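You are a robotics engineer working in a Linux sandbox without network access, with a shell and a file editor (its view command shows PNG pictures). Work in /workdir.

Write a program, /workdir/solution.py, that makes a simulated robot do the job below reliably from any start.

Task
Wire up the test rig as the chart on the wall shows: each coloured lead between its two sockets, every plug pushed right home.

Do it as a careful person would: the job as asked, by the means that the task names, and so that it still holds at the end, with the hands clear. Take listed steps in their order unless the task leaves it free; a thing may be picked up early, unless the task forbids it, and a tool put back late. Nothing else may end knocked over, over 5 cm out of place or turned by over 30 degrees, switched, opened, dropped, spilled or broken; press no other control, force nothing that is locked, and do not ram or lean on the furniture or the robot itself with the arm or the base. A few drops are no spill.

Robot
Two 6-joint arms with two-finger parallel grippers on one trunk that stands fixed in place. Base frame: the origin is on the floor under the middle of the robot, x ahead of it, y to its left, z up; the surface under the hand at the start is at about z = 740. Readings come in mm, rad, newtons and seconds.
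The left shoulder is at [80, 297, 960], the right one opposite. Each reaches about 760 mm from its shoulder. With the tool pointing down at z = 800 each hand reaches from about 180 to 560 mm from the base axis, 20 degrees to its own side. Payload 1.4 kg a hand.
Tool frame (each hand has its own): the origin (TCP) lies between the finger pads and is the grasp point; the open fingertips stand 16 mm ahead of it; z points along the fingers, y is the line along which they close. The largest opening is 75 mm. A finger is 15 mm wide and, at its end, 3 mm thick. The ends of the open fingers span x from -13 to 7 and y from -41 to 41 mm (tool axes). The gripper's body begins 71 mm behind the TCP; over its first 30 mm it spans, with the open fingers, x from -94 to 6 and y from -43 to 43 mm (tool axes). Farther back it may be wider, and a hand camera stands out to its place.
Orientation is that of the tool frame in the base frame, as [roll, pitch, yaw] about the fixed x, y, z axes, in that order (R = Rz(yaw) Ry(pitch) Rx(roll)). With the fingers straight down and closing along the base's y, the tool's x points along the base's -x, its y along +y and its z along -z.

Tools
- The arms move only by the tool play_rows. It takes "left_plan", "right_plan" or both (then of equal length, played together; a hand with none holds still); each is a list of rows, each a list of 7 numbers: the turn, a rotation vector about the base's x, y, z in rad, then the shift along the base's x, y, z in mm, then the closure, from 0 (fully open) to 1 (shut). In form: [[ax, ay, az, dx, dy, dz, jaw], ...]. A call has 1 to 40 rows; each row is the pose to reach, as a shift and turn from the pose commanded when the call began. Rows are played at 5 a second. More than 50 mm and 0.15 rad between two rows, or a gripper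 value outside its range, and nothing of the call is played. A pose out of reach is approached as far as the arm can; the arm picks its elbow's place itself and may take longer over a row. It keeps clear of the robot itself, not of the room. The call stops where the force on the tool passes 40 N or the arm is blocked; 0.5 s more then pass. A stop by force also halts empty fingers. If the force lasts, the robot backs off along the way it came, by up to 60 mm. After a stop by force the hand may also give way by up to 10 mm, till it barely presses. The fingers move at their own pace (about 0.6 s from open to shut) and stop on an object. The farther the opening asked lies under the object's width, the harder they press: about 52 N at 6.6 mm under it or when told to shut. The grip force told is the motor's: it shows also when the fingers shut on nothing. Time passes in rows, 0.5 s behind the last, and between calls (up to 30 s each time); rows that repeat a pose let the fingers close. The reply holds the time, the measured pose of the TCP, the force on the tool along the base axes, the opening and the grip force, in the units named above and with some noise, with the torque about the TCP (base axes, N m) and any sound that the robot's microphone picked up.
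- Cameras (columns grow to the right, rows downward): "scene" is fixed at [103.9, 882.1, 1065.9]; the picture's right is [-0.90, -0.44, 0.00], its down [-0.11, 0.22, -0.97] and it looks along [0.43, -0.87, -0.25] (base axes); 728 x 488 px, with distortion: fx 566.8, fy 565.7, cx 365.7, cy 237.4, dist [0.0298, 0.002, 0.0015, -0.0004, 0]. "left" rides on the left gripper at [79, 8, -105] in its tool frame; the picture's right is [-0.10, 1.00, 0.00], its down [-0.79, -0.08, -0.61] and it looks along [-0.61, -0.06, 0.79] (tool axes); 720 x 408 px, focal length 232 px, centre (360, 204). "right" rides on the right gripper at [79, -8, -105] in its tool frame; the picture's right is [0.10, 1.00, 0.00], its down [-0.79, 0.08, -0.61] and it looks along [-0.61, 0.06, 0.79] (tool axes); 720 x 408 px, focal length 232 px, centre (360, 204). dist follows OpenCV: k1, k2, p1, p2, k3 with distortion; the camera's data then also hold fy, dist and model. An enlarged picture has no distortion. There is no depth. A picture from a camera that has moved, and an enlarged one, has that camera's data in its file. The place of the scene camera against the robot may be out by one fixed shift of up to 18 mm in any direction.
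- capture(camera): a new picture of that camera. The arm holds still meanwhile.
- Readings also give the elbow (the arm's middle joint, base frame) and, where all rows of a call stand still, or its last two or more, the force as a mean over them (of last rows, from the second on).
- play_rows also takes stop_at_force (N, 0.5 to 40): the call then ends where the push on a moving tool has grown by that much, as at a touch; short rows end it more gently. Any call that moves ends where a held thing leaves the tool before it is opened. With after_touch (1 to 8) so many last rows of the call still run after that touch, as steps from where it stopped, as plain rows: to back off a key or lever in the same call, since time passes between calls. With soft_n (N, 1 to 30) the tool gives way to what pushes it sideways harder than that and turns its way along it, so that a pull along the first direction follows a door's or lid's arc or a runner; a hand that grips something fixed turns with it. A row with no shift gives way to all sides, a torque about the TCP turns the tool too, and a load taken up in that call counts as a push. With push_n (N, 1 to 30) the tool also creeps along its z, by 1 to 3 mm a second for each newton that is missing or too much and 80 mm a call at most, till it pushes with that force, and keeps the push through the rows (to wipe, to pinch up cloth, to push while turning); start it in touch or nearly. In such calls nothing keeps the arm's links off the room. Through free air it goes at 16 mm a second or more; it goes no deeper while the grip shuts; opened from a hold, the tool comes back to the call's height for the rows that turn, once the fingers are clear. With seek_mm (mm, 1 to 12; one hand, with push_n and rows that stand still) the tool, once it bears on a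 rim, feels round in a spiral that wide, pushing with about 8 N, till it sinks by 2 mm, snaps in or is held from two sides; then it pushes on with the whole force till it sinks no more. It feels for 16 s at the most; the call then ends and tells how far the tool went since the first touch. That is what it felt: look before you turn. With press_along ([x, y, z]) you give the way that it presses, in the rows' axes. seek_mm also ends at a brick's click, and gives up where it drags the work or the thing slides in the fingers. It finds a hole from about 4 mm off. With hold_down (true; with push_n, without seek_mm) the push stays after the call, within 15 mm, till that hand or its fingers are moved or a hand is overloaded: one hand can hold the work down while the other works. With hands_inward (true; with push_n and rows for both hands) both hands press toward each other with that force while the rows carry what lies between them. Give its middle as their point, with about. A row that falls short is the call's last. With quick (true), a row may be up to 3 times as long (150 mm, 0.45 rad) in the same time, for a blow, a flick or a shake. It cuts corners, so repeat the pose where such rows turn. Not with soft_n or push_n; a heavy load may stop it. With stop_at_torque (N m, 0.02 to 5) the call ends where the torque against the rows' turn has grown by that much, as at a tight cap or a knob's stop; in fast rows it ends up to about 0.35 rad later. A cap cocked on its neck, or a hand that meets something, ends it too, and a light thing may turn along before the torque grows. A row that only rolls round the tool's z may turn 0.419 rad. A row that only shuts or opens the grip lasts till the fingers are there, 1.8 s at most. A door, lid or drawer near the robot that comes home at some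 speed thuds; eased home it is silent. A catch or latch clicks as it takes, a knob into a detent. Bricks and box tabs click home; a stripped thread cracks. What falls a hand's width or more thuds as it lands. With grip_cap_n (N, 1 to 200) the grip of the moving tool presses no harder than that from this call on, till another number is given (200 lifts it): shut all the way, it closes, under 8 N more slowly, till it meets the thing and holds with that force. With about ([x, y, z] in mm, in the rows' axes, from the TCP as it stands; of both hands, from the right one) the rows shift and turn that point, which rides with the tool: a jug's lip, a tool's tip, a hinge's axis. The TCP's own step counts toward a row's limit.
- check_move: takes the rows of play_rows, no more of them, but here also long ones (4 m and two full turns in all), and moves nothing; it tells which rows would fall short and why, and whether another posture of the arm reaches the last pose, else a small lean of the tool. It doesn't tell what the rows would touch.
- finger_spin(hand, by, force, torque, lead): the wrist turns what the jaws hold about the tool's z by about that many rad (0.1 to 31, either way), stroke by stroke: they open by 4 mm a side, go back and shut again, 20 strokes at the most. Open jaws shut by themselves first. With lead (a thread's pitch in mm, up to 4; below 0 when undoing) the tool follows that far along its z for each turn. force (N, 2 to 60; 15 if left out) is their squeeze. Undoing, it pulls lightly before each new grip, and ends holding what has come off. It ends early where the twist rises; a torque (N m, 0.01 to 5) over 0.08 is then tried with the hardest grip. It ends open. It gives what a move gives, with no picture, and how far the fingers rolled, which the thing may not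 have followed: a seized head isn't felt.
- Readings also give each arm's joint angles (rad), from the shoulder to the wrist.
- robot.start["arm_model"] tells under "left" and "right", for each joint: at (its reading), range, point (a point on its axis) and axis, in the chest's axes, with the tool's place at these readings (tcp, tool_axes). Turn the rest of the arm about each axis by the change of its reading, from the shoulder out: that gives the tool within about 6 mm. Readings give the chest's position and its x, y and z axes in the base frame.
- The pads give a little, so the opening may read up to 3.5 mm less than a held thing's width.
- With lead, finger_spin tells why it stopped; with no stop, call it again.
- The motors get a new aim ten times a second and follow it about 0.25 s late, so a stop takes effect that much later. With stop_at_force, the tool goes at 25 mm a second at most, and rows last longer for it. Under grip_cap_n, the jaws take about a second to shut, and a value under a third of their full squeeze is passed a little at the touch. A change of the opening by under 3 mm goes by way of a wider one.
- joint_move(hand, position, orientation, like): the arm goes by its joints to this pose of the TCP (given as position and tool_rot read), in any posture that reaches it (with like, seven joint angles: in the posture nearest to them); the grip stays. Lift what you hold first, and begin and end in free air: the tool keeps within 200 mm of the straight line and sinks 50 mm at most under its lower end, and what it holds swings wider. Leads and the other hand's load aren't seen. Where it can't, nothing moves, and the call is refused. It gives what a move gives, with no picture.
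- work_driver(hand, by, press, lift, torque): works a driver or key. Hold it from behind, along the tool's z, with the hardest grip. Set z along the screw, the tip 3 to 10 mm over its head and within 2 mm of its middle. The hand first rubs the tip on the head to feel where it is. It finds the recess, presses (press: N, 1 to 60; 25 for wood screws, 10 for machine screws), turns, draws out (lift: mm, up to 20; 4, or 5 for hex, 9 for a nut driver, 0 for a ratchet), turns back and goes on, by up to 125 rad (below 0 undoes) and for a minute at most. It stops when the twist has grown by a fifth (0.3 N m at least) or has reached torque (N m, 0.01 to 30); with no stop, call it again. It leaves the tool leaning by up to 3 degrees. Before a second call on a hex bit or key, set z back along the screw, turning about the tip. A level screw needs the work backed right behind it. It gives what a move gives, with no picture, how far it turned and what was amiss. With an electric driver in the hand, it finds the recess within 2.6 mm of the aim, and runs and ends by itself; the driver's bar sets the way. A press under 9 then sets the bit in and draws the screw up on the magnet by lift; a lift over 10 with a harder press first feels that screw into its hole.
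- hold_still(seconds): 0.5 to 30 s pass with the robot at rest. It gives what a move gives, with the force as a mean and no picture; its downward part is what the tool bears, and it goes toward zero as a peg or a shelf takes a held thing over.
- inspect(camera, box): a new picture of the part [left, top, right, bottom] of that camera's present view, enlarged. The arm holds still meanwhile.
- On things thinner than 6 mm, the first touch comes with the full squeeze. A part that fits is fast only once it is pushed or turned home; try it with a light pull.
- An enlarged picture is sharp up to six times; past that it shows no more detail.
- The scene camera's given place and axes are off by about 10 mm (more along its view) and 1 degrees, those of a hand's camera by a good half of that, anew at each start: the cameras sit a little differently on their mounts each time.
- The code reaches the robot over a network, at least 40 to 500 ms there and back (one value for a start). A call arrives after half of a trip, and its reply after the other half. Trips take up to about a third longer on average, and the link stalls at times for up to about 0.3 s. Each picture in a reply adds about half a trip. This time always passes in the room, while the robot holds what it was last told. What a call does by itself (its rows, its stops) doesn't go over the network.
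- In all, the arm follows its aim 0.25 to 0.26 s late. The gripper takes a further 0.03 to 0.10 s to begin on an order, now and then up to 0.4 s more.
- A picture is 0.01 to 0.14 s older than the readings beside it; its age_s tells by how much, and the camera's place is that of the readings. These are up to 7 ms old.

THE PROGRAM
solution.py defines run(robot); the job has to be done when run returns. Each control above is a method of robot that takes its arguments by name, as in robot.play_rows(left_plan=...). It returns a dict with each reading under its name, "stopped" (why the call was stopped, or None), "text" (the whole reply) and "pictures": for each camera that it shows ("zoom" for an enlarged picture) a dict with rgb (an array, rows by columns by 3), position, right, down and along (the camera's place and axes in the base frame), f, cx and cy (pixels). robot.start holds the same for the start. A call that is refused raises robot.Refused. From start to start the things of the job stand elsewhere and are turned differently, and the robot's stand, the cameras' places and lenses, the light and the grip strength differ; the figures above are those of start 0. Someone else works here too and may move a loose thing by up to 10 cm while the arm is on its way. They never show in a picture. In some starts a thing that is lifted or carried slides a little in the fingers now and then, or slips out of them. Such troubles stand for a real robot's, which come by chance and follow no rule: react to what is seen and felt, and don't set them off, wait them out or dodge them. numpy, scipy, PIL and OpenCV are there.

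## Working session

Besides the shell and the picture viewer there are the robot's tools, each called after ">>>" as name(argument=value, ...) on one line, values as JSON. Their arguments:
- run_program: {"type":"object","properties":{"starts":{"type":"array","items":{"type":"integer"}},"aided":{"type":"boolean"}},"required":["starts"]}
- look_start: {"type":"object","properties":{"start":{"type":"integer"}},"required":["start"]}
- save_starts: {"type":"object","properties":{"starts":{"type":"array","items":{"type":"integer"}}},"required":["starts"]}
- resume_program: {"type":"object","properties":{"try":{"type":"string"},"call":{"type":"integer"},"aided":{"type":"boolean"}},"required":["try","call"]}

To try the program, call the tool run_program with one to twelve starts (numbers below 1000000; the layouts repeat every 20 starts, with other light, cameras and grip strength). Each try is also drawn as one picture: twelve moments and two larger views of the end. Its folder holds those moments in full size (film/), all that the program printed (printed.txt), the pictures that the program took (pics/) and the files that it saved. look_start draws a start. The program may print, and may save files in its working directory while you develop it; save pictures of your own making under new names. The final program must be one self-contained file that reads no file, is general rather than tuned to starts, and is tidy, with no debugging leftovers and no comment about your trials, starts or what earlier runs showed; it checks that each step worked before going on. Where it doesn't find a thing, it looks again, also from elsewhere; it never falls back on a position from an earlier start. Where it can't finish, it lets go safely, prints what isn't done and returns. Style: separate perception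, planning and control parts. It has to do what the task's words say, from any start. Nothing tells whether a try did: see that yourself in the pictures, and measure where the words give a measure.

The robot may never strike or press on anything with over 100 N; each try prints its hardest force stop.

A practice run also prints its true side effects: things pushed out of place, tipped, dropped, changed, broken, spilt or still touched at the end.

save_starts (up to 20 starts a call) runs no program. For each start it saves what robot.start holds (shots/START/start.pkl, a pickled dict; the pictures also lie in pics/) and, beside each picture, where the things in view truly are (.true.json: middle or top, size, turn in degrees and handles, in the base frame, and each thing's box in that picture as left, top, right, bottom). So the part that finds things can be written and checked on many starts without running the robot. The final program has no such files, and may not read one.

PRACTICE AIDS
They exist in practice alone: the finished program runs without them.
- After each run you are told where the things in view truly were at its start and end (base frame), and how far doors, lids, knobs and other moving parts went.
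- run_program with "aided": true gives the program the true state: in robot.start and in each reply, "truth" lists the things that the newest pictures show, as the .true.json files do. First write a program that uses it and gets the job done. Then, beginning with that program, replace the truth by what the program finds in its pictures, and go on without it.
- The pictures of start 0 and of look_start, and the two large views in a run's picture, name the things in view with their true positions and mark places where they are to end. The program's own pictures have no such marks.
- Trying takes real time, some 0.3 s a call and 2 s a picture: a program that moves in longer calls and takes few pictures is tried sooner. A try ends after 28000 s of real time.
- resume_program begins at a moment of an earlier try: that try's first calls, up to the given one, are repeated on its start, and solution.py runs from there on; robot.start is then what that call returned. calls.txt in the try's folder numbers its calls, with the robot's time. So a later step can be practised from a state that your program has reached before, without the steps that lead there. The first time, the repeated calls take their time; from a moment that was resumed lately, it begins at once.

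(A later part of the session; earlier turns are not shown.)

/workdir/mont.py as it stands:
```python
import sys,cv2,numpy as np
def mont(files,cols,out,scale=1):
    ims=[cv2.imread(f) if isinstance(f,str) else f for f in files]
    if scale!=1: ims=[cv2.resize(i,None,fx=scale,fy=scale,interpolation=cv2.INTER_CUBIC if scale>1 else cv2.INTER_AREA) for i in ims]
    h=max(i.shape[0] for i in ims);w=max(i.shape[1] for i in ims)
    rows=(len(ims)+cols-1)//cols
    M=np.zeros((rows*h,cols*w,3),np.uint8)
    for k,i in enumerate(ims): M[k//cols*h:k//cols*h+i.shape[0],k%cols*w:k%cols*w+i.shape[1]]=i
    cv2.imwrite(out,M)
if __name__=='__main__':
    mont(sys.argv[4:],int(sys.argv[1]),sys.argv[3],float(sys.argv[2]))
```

```bash
cd /workdir; head -88 runs/003_start0/printed.txt; python3 mont.py 3 0.9 v/a.png $(ls runs/003_start0/pics/*left.png | tail -n +2)
```

```text
2 (400, 250, 900) 0 30 [ 0.5 -2.2  2.2] [-0.68  0.6   0.39] [ 0.7 -2.2  2.1] [-0.73  0.49  0.36] [ 2.  -0.2  0.7]
5 (440, 400, 860) 0 35 [-10.4  -1.2  -3.4] [-0.18  1.42  1.06] [-10.1  -1.2  -3.2] [-0.18  1.31  1.06] [-2.  -0.8  1. ]
8 (430, 420, 860) -30 35 [-3.9 -0.9  0.8] [ 0.57 -0.    1.15] [-3.7 -0.8  0.8] [ 0.65 -0.05  1.04] [-2.8 -2.4  0. ]
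11 (450, 300, 820) 0 30 [3.2 0.5 6.9] [-0.08 -0.6  -1.05] [3.1 0.6 6.8] [-0.08 -0.6  -0.88] [-0.2 -1.2  0.8]
14 (470, 150, 820) 0 30 [-3.3  1.5  3.5] [-0.43 -0.59 -0.97] [-3.4  1.6  3.5] [-0.33 -0.59 -0.8 ] [-2.9  1.5  0.7]
17 (450, 150, 860) 30 30 [ -6.6   3.8 -15.5] [ 0.37  2.15 -0.61] [ -6.7   3.7 -15.3] [ 0.37  2.16 -0.43] [-0.2  0.2 -2.3]
20 (470, 0, 820) 0 30 [-2.8  5.5  4.8] [ 0.33 -0.08  0.97] [-2.7  5.3  4.8] [ 0.33 -0.08  0.97] [-3.7  4.3  1. ]
23 (470, -100, 830) 0 30 [ 1.1 -2.9  9.2] [-1.12 -0.59 -1.03] [ 1.1 -2.4  9.1] [-1.02 -0.59 -0.97] [-4.   5.6 -0.2]
26 (420, -50, 880) 25 45 [  1.7  -2.3 -14.4] [ 0.28  1.22 -0.67] [  1.7  -2.2 -14.2] [ 0.27  1.15 -0.6 ] [ 4.2 -5.2 -0.4]
29 (400, 100, 950) 0 55 [-0.7 -1.  -0.5] [-0.02 -0.12  0.87] [-0.9 -1.4 -0.9] [ 0.02 -0.    0.75] [ 1.  -1.5  1.6]
32 (400, 300, 950) 0 55 [1.4 0.6 0.2] [-0.29  0.68  1.12] [1.3 0.4 0. ] [-0.29  0.74  1.01] [2.4 0.7 1.6]
35 (400, 300, 900) -40 20 [-3.1  3.  -1.1] [ 0.08 -0.21  1.59] [-3.4  3.  -0.8] [ 0.11 -0.01  1.32] [-4.3  0.  -0.8]
38 (400, 200, 900) 0 10 [-3.   1.7  0.1] [-0.6  -0.31 -0.6 ] [-2.8  1.6  0.2] [-0.6  -0.31 -0.54] [-4.6  0.6 -0.7]
41 (400, 250, 850) 0 30 [ 0.1 -4.9 -3.2] [-0.48  1.29  0.22] [ 1.  -4.5 -3.4] [-0.53  1.01  0.08] [ 3.2 -1.1  0.5]
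steps
0 [401.5 250.  850. ] [400.9 245.7 846.5] [-0.6 -4.3 -3.5] [-0.53  1.01  0.08] [ 1.7 -1.4 -1.3]
0 [403. 250. 850.] [400.8 246.3 846.4] [-2.2 -3.7 -3.6] [-0.43  1.01  0.14] [ 2.2 -0.9 -1.4]
0 [404.5 250.  850. ] [400.9 246.8 846.4] [-3.6 -3.2 -3.6] [-0.43  1.01  0.14] [ 1.4 -1.  -0.2]
0 [406. 250. 850.] [401.2 247.1 846.4] [-4.8 -2.9 -3.6] [-0.43  1.01  0.14] [-0.2  0.   0.1]
0 [407.5 250.  850. ] [401.4 247.1 846.4] [-6.1 -2.9 -3.6] [-0.43  1.01  0.14] [-1.1  0.2  0.7]
0 [409. 250. 850.] [401.5 247.2 846.5] [-7.5 -2.8 -3.5] [-0.43  1.01  0.14] [-1.9  0.   0. ]
0 [407.5 250.  850. ] [401.6 247.3 846.6] [-5.9 -2.7 -3.4] [-0.43  1.01  0.14] [-0.7 -0.4  0.6]
0 [406. 250. 850.] [401.7 247.4 846.7] [-4.3 -2.6 -3.3] [-0.43  0.89  0.13] [ 0.6 -0.9 -0.1]
0 [404.5 250.  850. ] [401.7 247.3 846.8] [-2.8 -2.7 -3.2] [-0.43  0.89  0.13] [ 1.2 -0.7 -0.2]
0 [403. 250. 850.] [401.7 247.4 846.8] [-1.3 -2.6 -3.2] [-0.43  0.89  0.13] [ 1.4 -1.  -0.1]
0 [401.5 250.  850. ] [401.6 247.4 846.8] [ 0.1 -2.6 -3.2] [-0.43  0.89  0.13] [ 2.6 -0.1 -0.4]
0 [400. 250. 850.] [400.6 247.4 846. ] [ 0.6 -2.6 -4. ] [-0.38  1.01  0.16] [ 2.8 -1.5  0. ]
0 [398.5 250.  850. ] [398.7 247.8 846.1] [ 0.2 -2.2 -3.9] [-0.38  1.01  0.16] [ 3.1 -1.5 -1.3]
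0 [397. 250. 850.] [398.5 247.8 846.3] [ 1.5 -2.2 -3.7] [-0.38  1.01  0.16] [ 2.7 -1.6  0.5]
0 [395.5 250.  850. ] [396.3 248.  847. ] [ 0.8 -2.  -3. ] [-0.33  0.89  0.19] [ 3.5 -0.9 -0.3]
0 [394. 250. 850.] [394.3 248.3 846.9] [ 0.3 -1.7 -3.1] [-0.33  0.89  0.13] [ 3.2 -0.9 -0.3]
0 [392.5 250.  850. ] [393.  248.4 846.3] [ 0.5 -1.6 -3.7] [-0.38  1.01  0.05] [3.7 0.  0.3]
0 [391. 250. 850.] [391.1 248.2 846.7] [ 0.1 -1.8 -3.3] [-0.38  1.01  0.05] [ 3.  -0.8  0.9]
0 [392.5 250.  850. ] [391.2 248.5 846.6] [-1.3 -1.5 -3.4] [-0.38  0.89  0.11] [ 2.1  0.2 -0.7]
0 [394. 250. 850.] [391.2 248.6 846.6] [-2.8 -1.4 -3.4] [-0.38  0.89  0.11] [ 1.2 -0.4 -0.6]
0 [395.5 250.  850. ] [391.3 249.3 846.6] [-4.2 -0.7 -3.4] [-0.33  0.89  0.19] [0.9 0.3 0.2]
0 [397. 250. 850.] [391.4 249.2 846.6] [-5.6 -0.8 -3.4] [-0.33  0.89  0.19] [-0.2  0.6  0.1]
0 [398.5 250.  850. ] [391.5 249.4 846.6] [-7.  -0.6 -3.4] [-0.33  0.89  0.19] [-0.7  0.2  0.6]
0 [400. 250. 850.] [391.8 249.5 846.8] [-8.2 -0.5 -3.2] [-0.33  0.89  0.19] [-3.6  0.  -0.1]
1 [400.  251.5 850. ] [392.2 249.5 847. ] [-7.8 -2.  -3. ] [-0.33  0.89  0.19] [-2.6  0.3  0.6]
1 [400. 253. 850.] [392.5 250.9 847. ] [-7.5 -2.1 -3. ] [-0.28  0.89  0.22] [-2.5 -0.3 -0.3]
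1 [400.  254.5 850. ] [392.9 252.9 847.3] [-7.1 -1.6 -2.7] [-0.18  0.78  0.28] [-1.9  0.1  0.4]
1 [400. 256. 850.] [393.2 253.9 847.3] [-6.8 -2.1 -2.7] [-0.08  0.78  0.33] [-1.3  0.1  0.2]
1 [400.  257.5 850. ] [393.7 257.  847.3] [-6.3 -0.5 -2.7] [0.13 0.78 0.45] [-2.9 -0.7  0.1]
1 [400. 259. 850.] [393.8 257.2 847.4] [-6.2 -1.8 -2.6] [0.13 0.78 0.45] [-0.8 -0.1 -0.1]
1 [400.  257.5 850. ] [394.  257.1 847.5] [-6.  -0.4 -2.5] [0.08 0.66 0.42] [-2.2  0.7 -0.3]
1 [400. 256. 850.] [394.1 256.9 847.6] [-5.9  0.9 -2.4] [0.08 0.66 0.42] [-1.5  1.6  0.4]
1 [400.  254.5 850. ] [394.3 256.  847.7] [-5.7  1.5 -2.3] [0.08 0.72 0.25] [-1.9  1.5 -0.7]
1 [400. 253. 850.] [394.4 255.5 847.8] [-5.6  2.5 -2.2] [0.08 0.72 0.25] [-2.7  0.4 -0.9]
1 [400.  251.5 850. ] [394.3 254.4 847.9] [-5.7  2.9 -2.1] [0.08 0.61 0.02] [-2.4  0.3 -0.6]
1 [400. 250. 850.] [394.2 252.  847.9] [-5.8  2.  -2.1] [ 0.08  0.61 -0.39] [-2.3  1.9 -0.3]
1 [400.  248.5 850. ] [394.2 250.9 848.2] [-5.8  2.4 -1.8] [ 0.08  0.61 -0.45] [-1.6  0.9  0.5]
1 [400. 247. 850.] [394.1 249.2 848.2] [-5.9  2.2 -1.8] [-0.03  0.61 -0.51] [-2.1  0.4  0.3]
1 [400.  245.5 850. ] [394.2 247.7 848.2] [-5.8  2.2 -1.8] [-0.08  0.61 -0.54] [-1.5  1.   0.3]
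1 [400. 244. 850.] [394.2 246.3 848.4] [-5.8  2.3 -1.6] [-0.03  0.55 -0.62] [-2.4  1.2  0.1]
1 [400.  242.5 850. ] [394.4 245.1 848.5] [-5.6  2.6 -1.5] [-0.03  0.55 -0.62] [-2.5  2.1 -0.8]
1 [400. 241. 850.] [394.2 243.6 848.7] [-5.8  2.6 -1.3] [ 0.02  0.38 -0.6 ] [-2.6  1.3 -1. ]
1 [400.  242.5 850. ] [394.3 243.7 848.8] [-5.7  1.2 -1.2] [ 0.02  0.38 -0.48] [-1.5  0.6 -0.3]
1 [400. 244. 850.] [394.7 244.5 848.9] [-5.3  0.5 -1.1] [-0.08  0.38 -0.42] [-1.4  0.6  0.3]
1 [400.  245.5 850. ] [394.9 245.3 849. ] [-5.1 -0.2 -1. ] [-0.08  0.44 -0.37] [-2.5 -0.2  0.1]
1 [400. 247. 850.] [395.  245.4 849. ] [-5.  -1.6 -1. ] [-0.08  0.44 -0.37] [-2.9 -0.7  0.1]
1 [400.  248.5 850. ] [395.2 246.  849. ] [-4.8 -2.5 -1. ] [-0.08  0.32 -0.25] [-2.   0.1  0.5]
1 [400. 250. 850.] [395.4 247.9 849.3] [-4.6 -2.1 -0.7] [-0.08  0.32  0.05] [-1.3  0.1 -0.8]
2 [400.  250.  851.5] [395.6 248.3 849.4] [-4.4 -1.7 -2.1] [-0.08  0.32  0.16] [-0.8 -1.6 -0.4]
2 [400. 250. 853.] [396.  248.8 849.4] [-4.  -1.2 -3.6] [-0.08  0.32  0.28] [-2.2 -1.3 -1. ]
2 [400.  250.  854.5] [396.1 248.8 849.6] [-3.9 -1.2 -4.9] [-0.08  0.32  0.28] [-1.3 -0.2 -1.7]
2 [400. 250. 856.] [395.8 249.  849.6] [-4.2 -1.  -6.4] [-0.08  0.32  0.28] [-1.  -0.1 -0.4]
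2 [400.  250.  857.5] [394.2 249.4 849.3] [-5.8 -0.6 -8.2] [0.03 0.72 0.22] [-2.5 -1.5 -2. ]
2 [400. 250. 859.] [393.  249.7 849. ] [ -7.   -0.3 -10. ] [0.08 1.07 0.25] [-0.5 -0.4 -1.5]
2 [400.  250.  857.5] [393.2 249.7 849.2] [-6.8 -0.3 -8.3] [0.08 1.01 0.25] [-0.2 -0.2 -1.1]
2 [400. 250. 856.] [393.4 249.8 849.3] [-6.6 -0.2 -6.7] [0.08 1.01 0.25] [-0.8 -0.6 -1.7]
2 [400.  250.  854.5] [393.5 249.6 849.2] [-6.5 -0.4 -5.3] [0.08 1.01 0.25] [-1.8  0.  -0.1]
2 [400. 250. 853.] [393.6 249.6 849.3] [-6.4 -0.4 -3.7] [0.08 1.01 0.25] [-0.9  0.  -0.4]
2 [400.  250.  851.5] [395.1 249.3 849.9] [-4.9 -0.7 -1.6] [0.02 0.72 0.33] [-0.2  0.4  0.1]
2 [400. 250. 850.] [396.4 249.2 850.1] [-3.6 -0.8  0.1] [-0.08  0.38  0.28] [-1.1  0.6  0.8]
2 [400.  250.  848.5] [397.6 249.1 850.5] [-2.4 -0.9  2. ] [-0.08 -0.02  0.27] [-1.3  0.1 -0.5]
2 [400. 250. 847.] [399.5 248.5 851.3] [-0.5 -1.5  4.3] [-0.18 -0.42  0.33] [-1.4 -0.1  1.9]
2 [400.  250.  845.5] [399.9 248.6 851.3] [-0.1 -1.4  5.8] [-0.18 -0.48  0.27] [ 0.1 -1.   0.4]
2 [400. 250. 844.] [401.4 248.5 850.8] [ 1.4 -1.5  6.8] [-0.27 -0.77  0.22] [-0.4 -0.4  1.5]
2 [400.  250.  842.5] [402.6 248.1 849.8] [ 2.6 -1.9  7.3] [-0.27 -1.    0.27] [-0.3 -0.8  2. ]
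2 [400. 250. 841.] [403.1 248.2 848.9] [ 3.1 -1.8  7.9] [-0.27 -1.    0.33] [ 0.1 -0.5  1.3]
2 [400.  250.  842.5] [403.  248.3 848.8] [ 3.  -1.7  6.3] [-0.27 -1.    0.33] [0.3 0.  1.1]
2 [400. 250. 844.] [402.9 248.4 848.7] [ 2.9 -1.6  4.7] [-0.27 -1.    0.33] [-0.4 -1.   0.7]
2 [400.  250.  845.5] [402.8 248.5 848.7] [ 2.8 -1.5  3.2] [-0.27 -1.    0.33] [0.1 0.1 0.4]
2 [400. 250. 847.] [402.8 248.5 848.7] [ 2.8 -1.5  1.7] [-0.27 -1.    0.33] [0.4 0.  0.4]
2 [400.  250.  848.5] [401.5 248.7 848.4] [ 1.5 -1.3 -0.1] [-0.27 -0.71  0.33] [-0.2 -0.8 -0.1]
2 [400. 250. 850.] [401.1 248.7 848.3] [ 1.1 -1.3 -1.7] [-0.18 -0.6   0.27] [-0.2 -0.1 -0.3]
117 (400, -150, 900) 0 30 [1.7 1.  6.1] [ 0.77 -0.02  1.05] [2.4 0.8 6.3] [ 0.58 -0.19  0.94] [0.3 0.2 0.8]
```

View /workdir/v/a.png

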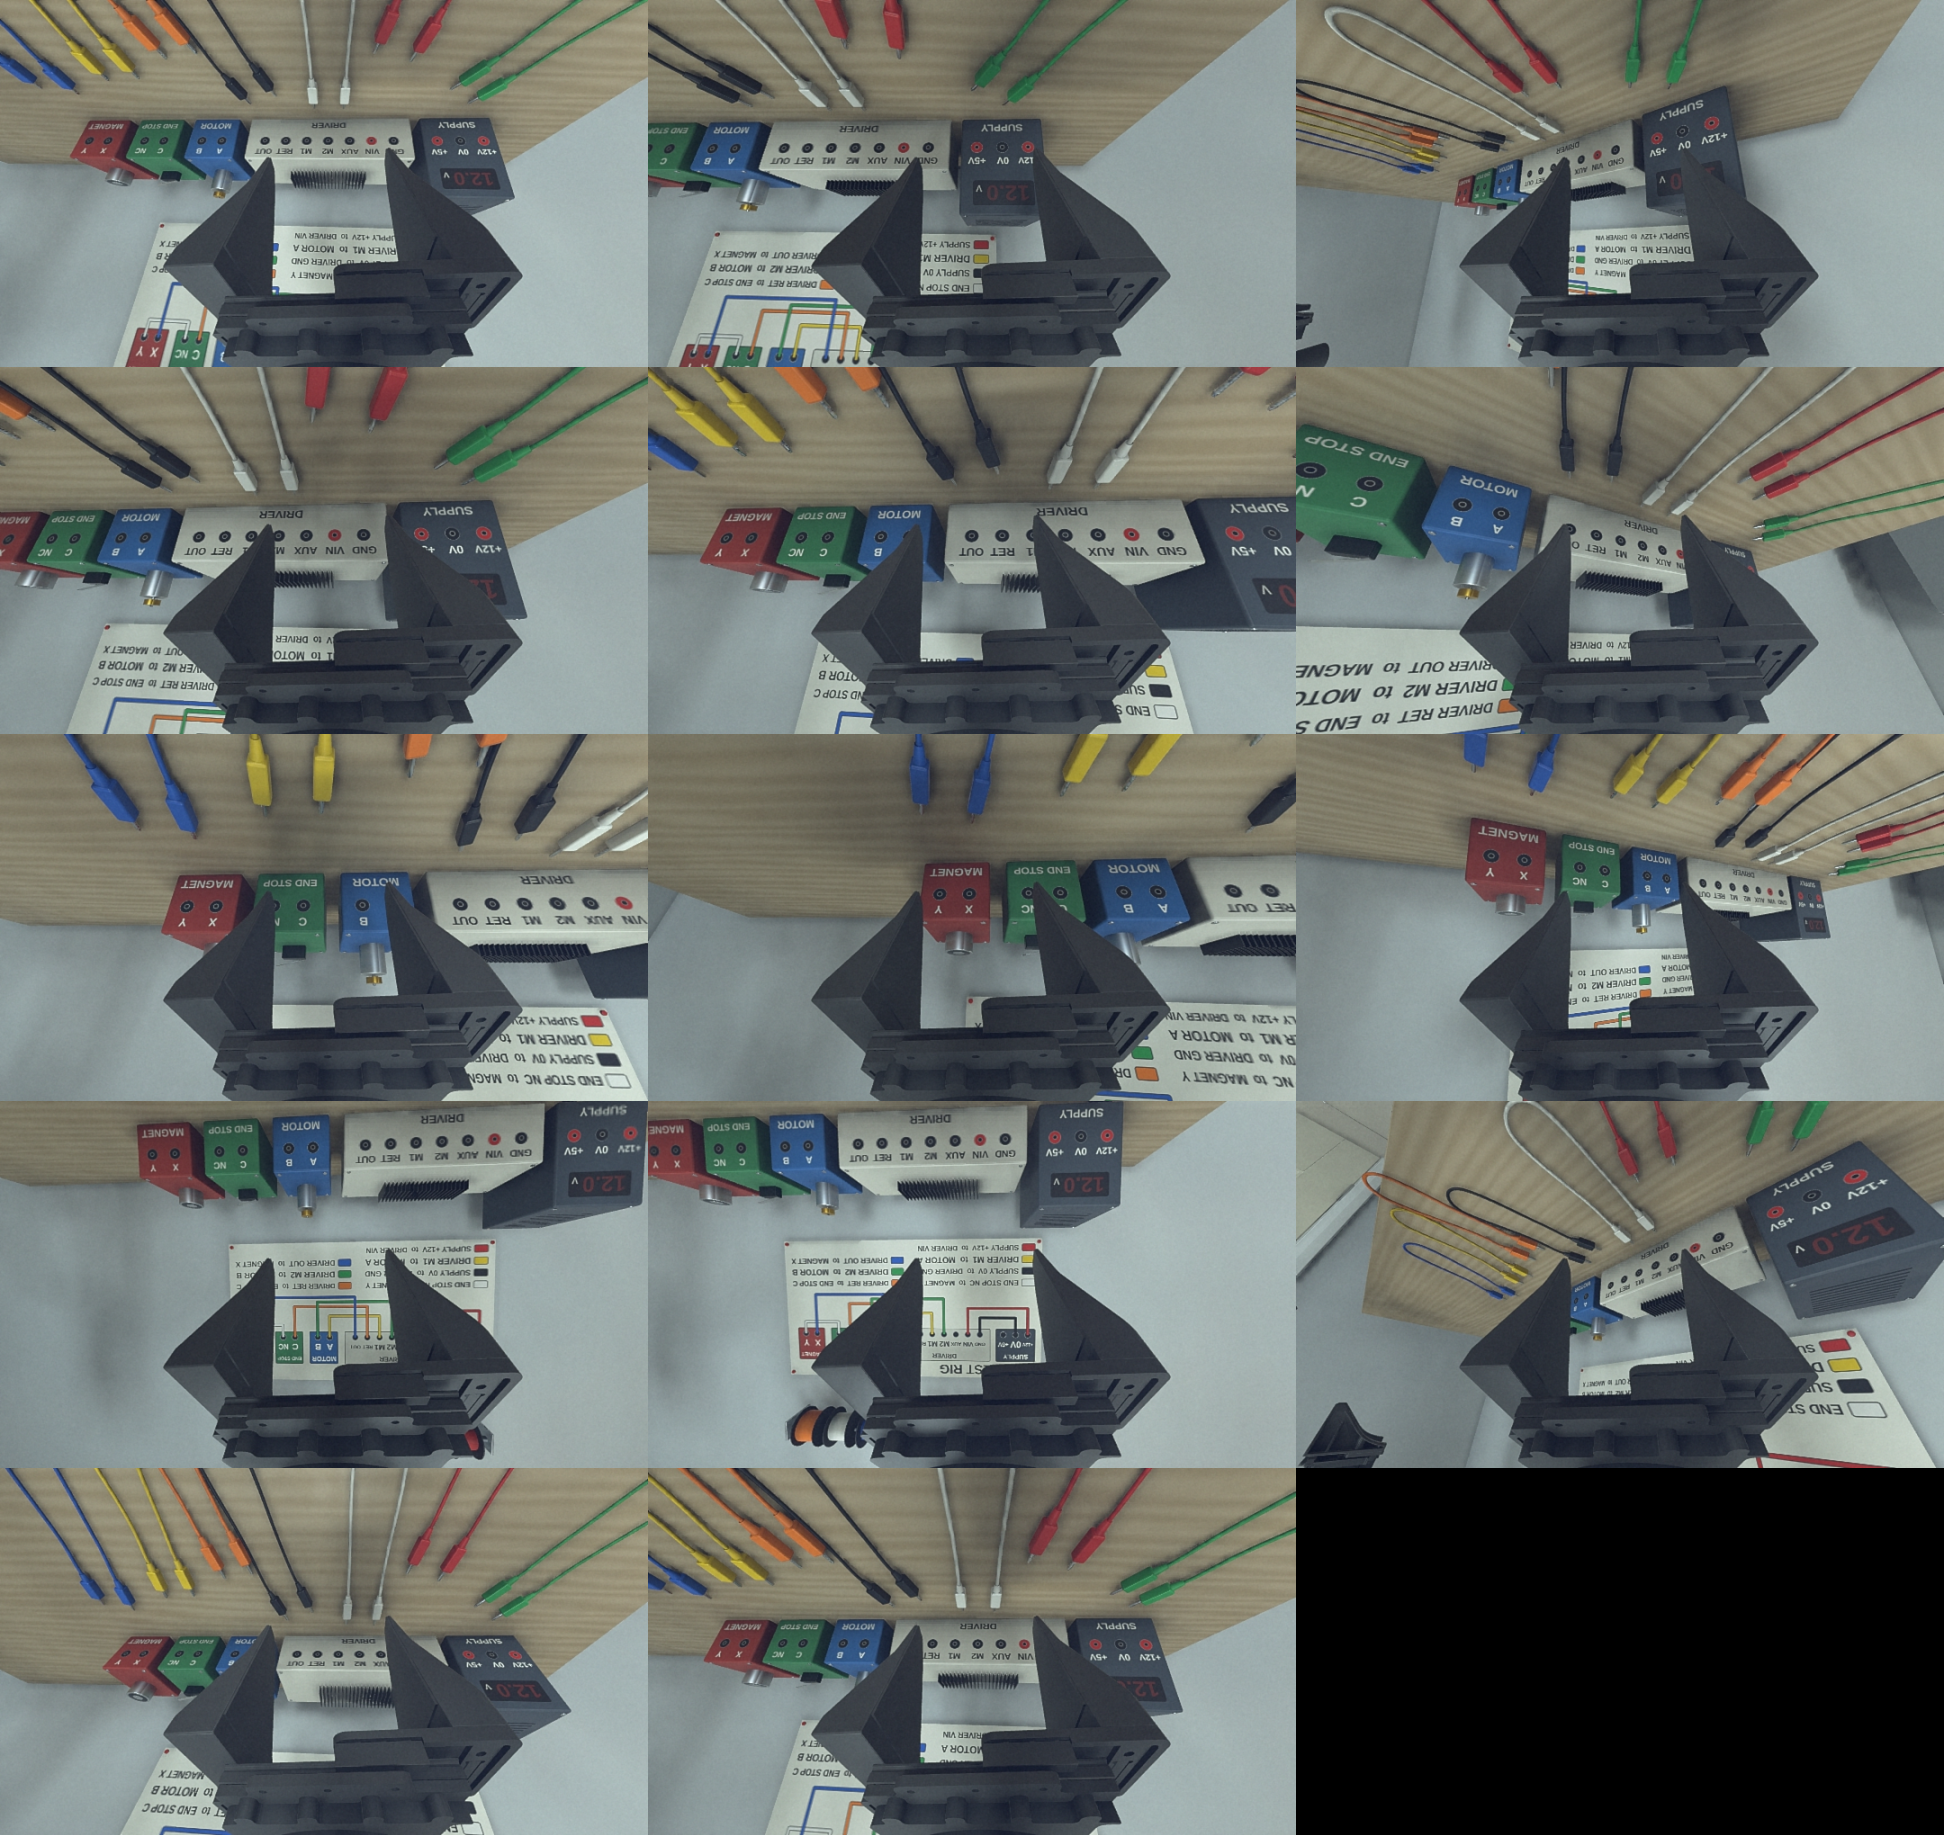

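```bash
cd /workdir; cat > kin.py <<'E'
import numpy as np
from scipy.spatial.transform import Rotation as Rot
J=[0,1,3,4,5,6]
class Kin:
    def __init__(s,start,h):
        m=start['arm_model'][h]
        s.at=np.array(m['at'])[J]; s.pt=np.array(m['point'])[J]+[0,0,960.]; s.ax=np.array(m['axis'])[J]; s.ax/=np.linalg.norm(s.ax,axis=1)[:,None]
        s.tcp=np.array(m['tcp'])+[0,0,960.]; s.R0=Rot.from_matrix(np.array(m['tool_axes']).T).as_matrix()
    def fk(s,q,jac=False):
        R=np.eye(3);t=np.zeros(3);A=[];P=[]
        for i in range(6):
            A.append(R@s.ax[i]);P.append(R@s.pt[i]+t)
            Ri=Rot.from_rotvec(s.ax[i]*(q[i]-s.at[i])).as_matrix()
            t=R@(s.pt[i]-Ri@s.pt[i])+t;R=R@Ri
        p=R@s.tcp+t
        if jac: return p,R@s.R0,np.array([np.r_[np.cross(a,p-c),a] for a,c in zip(A,P)]).T
        return p,R@s.R0
    def ik(s,p,R,q):
        q=np.array(q,float)
        for _ in range(20):
            a,B,Jm=s.fk(q,True)
            e=np.r_[p-a,Rot.from_matrix(R@B.T).as_rotvec()]
            d=np.linalg.solve(Jm,e); q+=d*min(1,.3/max(abs(d).max(),1e-9))
            if abs(d).max()<1e-7:break
        return q
E
cat > an1.py <<'E'
import pickle,sys
from kin import *
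np.set_printoptions(precision=2,suppress=True,linewidth=200)
log=pickle.load(open(sys.argv[1]+'/log.pkl','rb'))
st=log[0]['r'];h='left';K=Kin(st,h)
cp=np.array(st[h+'_position']);cR=Rot.from_euler('xyz',st[h+'_tool_rot']).as_matrix();q0=K.at
for e in log[1:]:
    r=e['r']
    if h+'_plan' in e['kw']:
        row=np.array(e['kw'][h+'_plan'][-1]);cp=cp+row[3:6];cR=Rot.from_rotvec(row[:3]).as_matrix()@cR
        q=np.array(r[h+'_joint angles'])[J];p,R=K.fk(q)
        pm=np.array(r[h+'_position']);Rm=Rot.from_euler('xyz',r[h+'_tool_rot']).as_matrix()
        qm=K.ik(pm,Rm,q);qc=K.ik(cp,cR,q)
        print(e['n'],p-pm,np.degrees(Rot.from_matrix(R@Rm.T).as_rotvec()),'dq',np.degrees(qm-q0),'lag',np.degrees(qc-qm)); q0=qm
E
python3 an1.py runs/003_start0 | awk 'NR<=14 || NR%2==0'
```

```text
1 [-0.31 -0.21 -0.24] [-0.03 -0.03 -0.04] dq [ -0.01  -2.49  25.07 -51.86   4.44  -0.11] lag [-0.03 -0.37  1.12 -1.29  0.47 -0.75]
4 [-0.47  0.49  0.07] [ 0.07 -0.03  0.11] dq [-27.01  10.3    1.26 -14.92 -13.39 -22.7 ] lag [ 0.04  0.88 -1.41 -0.76 -0.77 -0.73]
7 [-0.08 -0.21 -0.32] [-0.03  0.05 -0.  ] dq [ -7.59   4.49  -8.24  13.61 -18.03 -34.84] lag [-0.22  1.34 -1.64  1.11 -0.99 -1.21]
10 [0.14 0.25 0.29] [-0.01 -0.1   0.16] dq [ 24.69   2.52   5.91 -16.41  26.36  47.35] lag [ 0.26  0.7   0.73 -0.84  0.74  1.09]
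13 [0.3  0.35 0.45] [ 0.03 -0.11  0.05] dq [ 22.4    8.26 -11.84   5.18  10.98  19.72] lag [ 0.2   1.56 -1.83  1.15  0.71  0.96]
16 [ 0.26 -0.15  0.02] [-0.07 -0.04 -0.04] dq [ 3.66 -0.13 -7.42 20.48 13.43 32.81] lag [ 0.37 -1.3  -1.43  0.97  0.87  0.83]
19 [-0.4   0.43 -0.5 ] [0.07 0.02 0.09] dq [ 13.49  16.29 -21.11  -2.79  -4.55 -15.31] lag [ 0.12  1.37 -1.25 -0.49 -0.62 -0.69]
22 [-0.36 -0.02 -0.19] [-0.02 -0.05 -0.08] dq [  8.29  21.15 -42.81  22.5    1.85   6.44] lag [ 0.04  1.66 -1.44  1.35  0.7   0.94]
25 [0.23 0.77 0.17] [0.04 0.01 0.12] dq [  6.06 -15.63  25.87   1.93  21.98  30.88] lag [ 0.28 -1.86  0.36  1.28  0.98  1.07]
28 [0.34 0.1  0.31] [ 0.01 -0.03  0.08] dq [-12.02 -50.15  61.77 -47.57  -9.32 -45.79] lag [-0.49 -0.34  0.26 -0.4  -1.03 -1.05]
31 [0.18 0.38 0.13] [ 0.01 -0.04 -0.05] dq [-41.4  -18.31  16.13  -5.52 -32.71 -26.64] lag [-0.22 -0.71  0.99 -0.96 -0.92 -1.02]
34 [ 0.11 -0.16  0.45] [-0.02 -0.09 -0.06] dq [ -2.41  28.8  -29.92  39.78 -13.72 -39.88] lag [ 0.45  0.85 -1.32  0.93 -0.37 -1.11]
37 [-0.04  0.06  0.29] [0.01 0.   0.04] dq [ 17.61   9.45 -12.74   8.81  14.84  53.56] lag [ 0.34  1.12 -1.52  0.89  0.65  0.84]
40 [0.09 0.33 0.04] [-0.08 -0.01  0.07] dq [ -5.23 -10.5   29.86 -37.62   2.51  -5.31] lag [-0.56 -1.37  1.22 -1.12  0.23 -1.03]
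44 [ 0.17 -0.44  0.2 ] [-0.05 -0.01 -0.04] dq [-0.05 -0.01  0.04 -0.01  0.09 -0.04] lag [-0.45 -0.75  0.28 -0.51  0.23 -0.81]
46 [-0.13 -0.47  0.2 ] [ 0.01 -0.01 -0.02] dq [-0.07  0.05 -0.06  0.   -0.03 -0.06] lag [-0.38 -0.21 -0.36 -0.41  0.27 -0.75]
48 [-0.32  0.2   0.09] [ 0.06 -0.01 -0.01] dq [-0.02  0.   -0.03  0.03 -0.01 -0.02] lag [-0.45  0.34 -0.98 -0.34  0.23 -0.8 ]
50 [-0.52 -0.   -0.11] [ 0.06  0.11 -0.01] dq [-0.01 -0.07  0.1  -0.14  0.01 -0.02] lag [-0.32 -0.19 -0.35 -0.33  0.28 -0.68]
52 [-0.06 -0.08 -0.05] [ 0.04 -0.01 -0.01] dq [-0.02 -0.    0.   -0.   -0.01 -0.02] lag [-0.23 -0.76  0.36 -0.45  0.32 -0.6 ]
54 [-0.13  0.12  0.13] [ 0.   -0.07 -0.03] dq [ 0.05 -0.01  0.19 -0.05  0.06  0.06] lag [-0.19 -1.33  0.84 -0.49  0.31 -0.58]
56 [0.17 0.03 0.1 ] [ 0.   -0.07 -0.03] dq [ 0.01 -0.07  0.02  0.04  0.    0.01] lag [-0.09 -1.46  1.06 -0.57  0.36 -0.49]
58 [-0.03 -0.39 -0.03] [-0.06 -0.01 -0.12] dq [ 0.   -0.39  0.49 -0.1  -0.03 -0.05] lag [-0.06 -1.06  0.7  -0.5   0.32 -0.41]
60 [-0.14 -0.48 -0.32] [-0.04 -0.01 -0.05] dq [ 0.1  -0.43  0.38  0.05  0.05  0.09] lag [-0.04 -1.12  0.74 -0.57  0.44 -0.35]
62 [-0.13 -0.13 -0.22] [ 0.01  0.11 -0.09] dq [-0.02 -0.    0.   -0.   -0.01 -0.02] lag [-0.08 -0.47 -0.07 -0.31  0.37 -0.42]
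64 [-0.23 -0.07 -0.22] [-0.04  0.11 -0.06] dq [ 0.02  0.02 -0.03  0.    0.01  0.01] lag [-0.1   0.1  -0.72 -0.25  0.28 -0.49]
66 [0.21 0.17 0.15] [-0.06 -0.01  0.05] dq [-0.03  0.03 -0.09  0.06 -0.01 -0.03] lag [-0.12  0.66 -1.3  -0.22  0.26 -0.51]
68 [-0.34 -0.02 -0.05] [ 0.03 -0.01 -0.05] dq [-0.25  0.02 -0.02 -0.01 -0.06 -0.22] lag [-0.43  0.48 -1.04 -0.34  0.05 -0.78]
70 [-0.27  0.06 -0.07] [-0.03  0.06 -0.03] dq [-0.14  0.04 -0.05  0.01  0.05 -0.12] lag [-0.54  0.43 -0.94 -0.32 -0.25 -0.86]
72 [-0.47  0.06 -0.17] [-0.05  0.06  0.02] dq [-0.04 -0.   -0.03  0.02 -0.02 -0.04] lag [-0.59  0.32 -0.77 -0.4  -0.52 -0.9 ]
74 [-0.03  0.25  0.2 ] [-0.01  0.06  0.05] dq [ 0.04  0.01 -0.04  0.03  0.02  0.03] lag [-0.05  0.44 -0.91 -0.23 -0.21 -0.42]
76 [-0.79 -0.15 -0.63] [ 0.05  0.11 -0.1 ] dq [ 0.09  0.02 -0.05  0.04  0.05  0.08] lag [ 0.29  0.43 -0.83 -0.33  0.05  0.02]
78 [-0.32 -0.2  -0.16] [-0.02  0.11  0.07] dq [ 0.4   0.05 -0.05  0.01 -0.   -0.01] lag [ 0.26  0.57 -1.01 -0.13  0.34  0.56]
80 [0.17 0.01 0.11] [-0.01 -0.01 -0.06] dq [ 0.26  0.03 -0.03  0.    0.    0.23] lag [ 0.37  0.66 -1.03 -0.16  0.54  0.7 ]
82 [-0.35 -0.09 -0.05] [ 0.09  0.   -0.06] dq [ 0.29 -0.01 -0.03 -0.    0.15  0.15] lag [ 0.39  0.71 -1.07 -0.11  0.61  0.83]
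84 [-0.35 -0.03 -0.04] [-0.08  0.09 -0.01] dq [ 0.34 -0.11  0.13 -0.16  0.25  0.29] lag [ 0.39  0.87 -1.23  0.07  0.53  0.84]
86 [-0.68  0.07 -0.24] [ 0.02  0.09 -0.01] dq [-0.21  0.02 -0.05  0.   -0.16 -0.09] lag [ 0.05  0.71 -0.99 -0.05  0.36  0.34]
88 [-0.24 -0.19 -0.08] [ 0.07 -0.02 -0.06] dq [-0.02  0.02 -0.02  0.   -0.01 -0.02] lag [-0.34  0.55 -0.75 -0.22  0.15 -0.05]
90 [0.4  0.22 0.09] [ 0.04 -0.08  0.05] dq [-0.33 -0.06 -0.01  0.07 -0.01 -0.02] lag [-0.48  0.55 -0.7  -0.2  -0.14 -0.53]
92 [-0.55  0.08 -0.18] [-0.04  0.05 -0.07] dq [-0.09  0.07 -0.08  0.01  0.01  0.02] lag [-0.32  0.07 -0.93  0.51 -0.18 -0.59]
94 [ 0.16 -0.21  0.12] [-0.05 -0.   -0.07] dq [-0.03 -0.07  0.08 -0.01 -0.01 -0.02] lag [-0.29 -0.25 -1.32  1.23 -0.16 -0.56]
96 [ 0.5  -0.48  0.2 ] [-0.09 -0.07 -0.04] dq [-0.02  0.01 -0.06  0.4  -0.01  0.01] lag [-0.26 -0.62 -1.6   1.11 -0.16 -0.5 ]
98 [ 0.1  -0.58 -0.1 ] [-0.09 -0.01 -0.04] dq [-0.03  0.02 -0.05  0.03 -0.01 -0.02] lag [-0.24 -0.23 -1.17  0.35 -0.15 -0.47]
100 [-0.05 -0.05 -0.09] [ 0.01 -0.03  0.01] dq [-0.    0.01 -0.03  0.03 -0.   -0.  ] lag [-0.27  0.12 -0.76 -0.41 -0.17 -0.5 ]
102 [-0.25 -0.44  0.17] [-0.04 -0.   -0.07] dq [-0.05  0.01  0.07 -0.44 -0.09 -0.08] lag [-0.23  0.47 -0.36 -0.51 -0.12 -0.51]
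104 [-0.15  0.04 -0.34] [ 0.01 -0.01 -0.07] dq [ 0.05  0.04 -0.1  -0.34  0.03  0.1 ] lag [-0.29  0.9  -0.03 -0.48 -0.22 -0.59]
106 [-0.22 -0.28 -0.3 ] [ 0.05 -0.    0.05] dq [-0.07  0.18  0.04 -0.53 -0.1  -0.08] lag [-0.19  1.1   0.29 -0.62 -0.08 -0.43]
108 [0.36 0.32 0.42] [-0.01 -0.11  0.05] dq [-0.03  0.22 -0.01 -0.21  0.02  0.03] lag [-0.23  1.05  0.56 -0.63 -0.2  -0.54]
110 [-0.23 -0.03  0.02] [-0.06  0.02 -0.06] dq [-0.02 -0.01  0.04 -0.03 -0.01 -0.01] lag [-0.2   0.64  0.15  0.19 -0.18 -0.51]
112 [-0.13 -0.13  0.02] [-0.06  0.02 -0.06] dq [0. 0. 0. 0. 0. 0.] lag [-0.19  0.24 -0.21  0.96 -0.17 -0.5 ]
114 [ 0.28 -0.11  0.25] [-0.09  0.01 -0.  ] dq [ 0.05  0.01 -0.04  0.15  0.06 -0.05] lag [-0.21 -0.13 -0.55  1.26 -0.18 -0.46]
```

```bash
cd /workdir; cat > an2.py <<'E'
import pickle,sys
from kin import *
np.set_printoptions(precision=2,suppress=True,linewidth=200)
log=pickle.load(open(sys.argv[1]+'/log.pkl','rb'))
st=log[0]['r'];h=sys.argv[2];K=Kin(st,h)
cp=np.array(st[h+'_position']);cR=Rot.from_euler('xyz',st[h+'_tool_rot']).as_matrix();q0=K.at
T=[];L=[]
for e in log[1:]:
    r=e['r']
    if h+'_plan' in e['kw']:
        row=np.array(e['kw'][h+'_plan'][-1]);cp=cp+row[3:6];cR=Rot.from_rotvec(row[:3]).as_matrix()@cR
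        q=np.array(r[h+'_joint angles'])[J];p,R,Jm=K.fk(q,True)
        pm=np.array(r[h+'_position']);Rm=Rot.from_euler('xyz',r[h+'_tool_rot']).as_matrix()
        qm=K.ik(pm,Rm,q);qc=K.ik(cp,cR,q)
        w=np.r_[np.array(r[h+'_contact_force'])/1000,r[h+'_ft_torque']]
        T.append(-Jm.T@w);L.append(qc-qm)
        if len(T)<15: print(T[-1],np.degrees(L[-1]))
T=np.array(T);L=np.array(L)
for j in range(6):
    c=np.polyfit(L[:,j],T[:,j],1);print(j,c,np.std(T[:,j]-np.polyval(c,L[:,j])))
print(log[2]['r']['text'])
E
python3 an2.py runs/003_start0 left
```

```text
[-0.09  0.33  0.8   0.45  0.09 -0.11] [-0.03 -0.37  1.12 -1.29  0.47 -0.75]
[ 0.03 -0.36 -1.17 -0.74 -0.02 -0.09] [ 0.04  0.88 -1.41 -0.76 -0.77 -0.73]
[-0.5  -0.59 -1.6  -0.98  0.13 -0.16] [-0.22  1.34 -1.64  1.11 -0.99 -1.21]
[-0.06  0.24 -0.12 -0.21  0.05  0.04] [ 0.26  0.7   0.73 -0.84  0.74  1.09]
[-0.19 -0.76 -1.63 -0.94  0.07  0.1 ] [ 0.2   1.56 -1.83  1.15  0.71  0.96]
[ 0.32 -0.52 -0.46 -0.15 -0.03  0.05] [ 0.37 -1.3  -1.43  0.97  0.87  0.83]
[ 0.46 -0.23 -1.25 -1.05 -0.21  0.15] [ 0.12  1.37 -1.25 -0.49 -0.62 -0.69]
[ 0.47 -0.93 -1.57 -1.47 -0.1   0.22] [ 0.04  1.66 -1.44  1.35  0.7   0.94]
[-0.54  0.57  1.72  1.46  0.13 -0.24] [ 0.28 -1.86  0.36  1.28  0.98  1.07]
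[-0.24  0.24  0.89  0.52  0.11 -0.09] [-0.49 -0.34  0.26 -0.4  -1.03 -1.05]
[-0.04  0.54  1.49  0.8   0.03 -0.05] [-0.22 -0.71  0.99 -0.96 -0.92 -1.02]
[ 0.08 -0.5  -1.48 -0.95 -0.03 -0.17] [ 0.45  0.85 -1.32  0.93 -0.37 -1.11]
[ 0.16 -0.6  -1.49 -0.91 -0.12  0.12] [ 0.34  1.12 -1.52  0.89  0.65  0.84]
[ 0.01  0.32  1.37  0.87  0.05 -0.1 ] [-0.56 -1.37  1.22 -1.12  0.23 -1.03]
0 [23.17  0.02] 0.21949902513661662
1 [-9.92 -0.09] 0.319479085722384
2 [54.92  0.21] 0.36123666655516423
3 [-15.25  -0.18] 0.4930282991435452
4 [-2.14  0.04] 0.1124226245968877
5 [4.41 0.  ] 0.05801955548145307
time_s: 3.8
left_position: [400.7, 247.8, 902.1]
left_tool_rot: [-3.127, 0.515, -3.128]
left_contact_force: [2.0, -0.2, 0.7]
left_mean force: [1.79, -0.58, 0.83]
left_ft_torque: [-0.02, 0.03, -0.02]
left_grip_width: 75.0
left_gripper_force: 0.1
left_joint angles: [0.169, 0.037, 0.0, 2.142, 0.452, 1.646, 0.159]
left_elbow: [88.9, 295.1, 1224.2]
right_position: [305.0, -385.3, 987.6]
right_tool_rot: [-3.14, -0.019, 3.126]
right_contact_force: [-0.3, -1.0, 0.6]
right_mean force: [0.18, -0.01, 0.07]
right_ft_torque: [-0.01, 0.0, 0.01]
right_grip_width: 75.0
right_gripper_force: 0.2
right_joint angles: [-0.286, 0.127, 0.0, 1.663, 1.37, 1.578, -0.269]
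right_elbow: [111.0, -314.9, 1221.9]
chest position: [-0.1, 0.0, 959.9]
chest axes: [[1.0, 0.0, 0.0], [0.0, 1.0, 0.0], [0.0, 0.0, 1.0]]
```

```bash
cd /workdir; python3 - <<'E'
import cv2,numpy as np
im=cv2.imread('runs/002_start0/pics/010_left.png')[40:260]
im=cv2.resize(im,None,fx=5,fy=5,interpolation=cv2.INTER_CUBIC)
for x in range(0,720,20):
    cv2.line(im,(x*5+2,0),(x*5+2,12),(0,255,255),1);cv2.putText(im,str(x),(x*5-10,26),0,.45,(0,255,255),1)
for y in range(40,260,20):
  for x0 in (0,1800):
    cv2.line(im,(x0,(y-40)*5+2),(x0+12,(y-40)*5+2),(0,255,255),1);cv2.putText(im,str(y),(x0+14,(y-40)*5+6),0,.45,(0,255,255),1)
cv2.imwrite('v/a.png',np.vstack([im[:,:1800],im[:,1800:]]))
E
```

```text
(no output)
```

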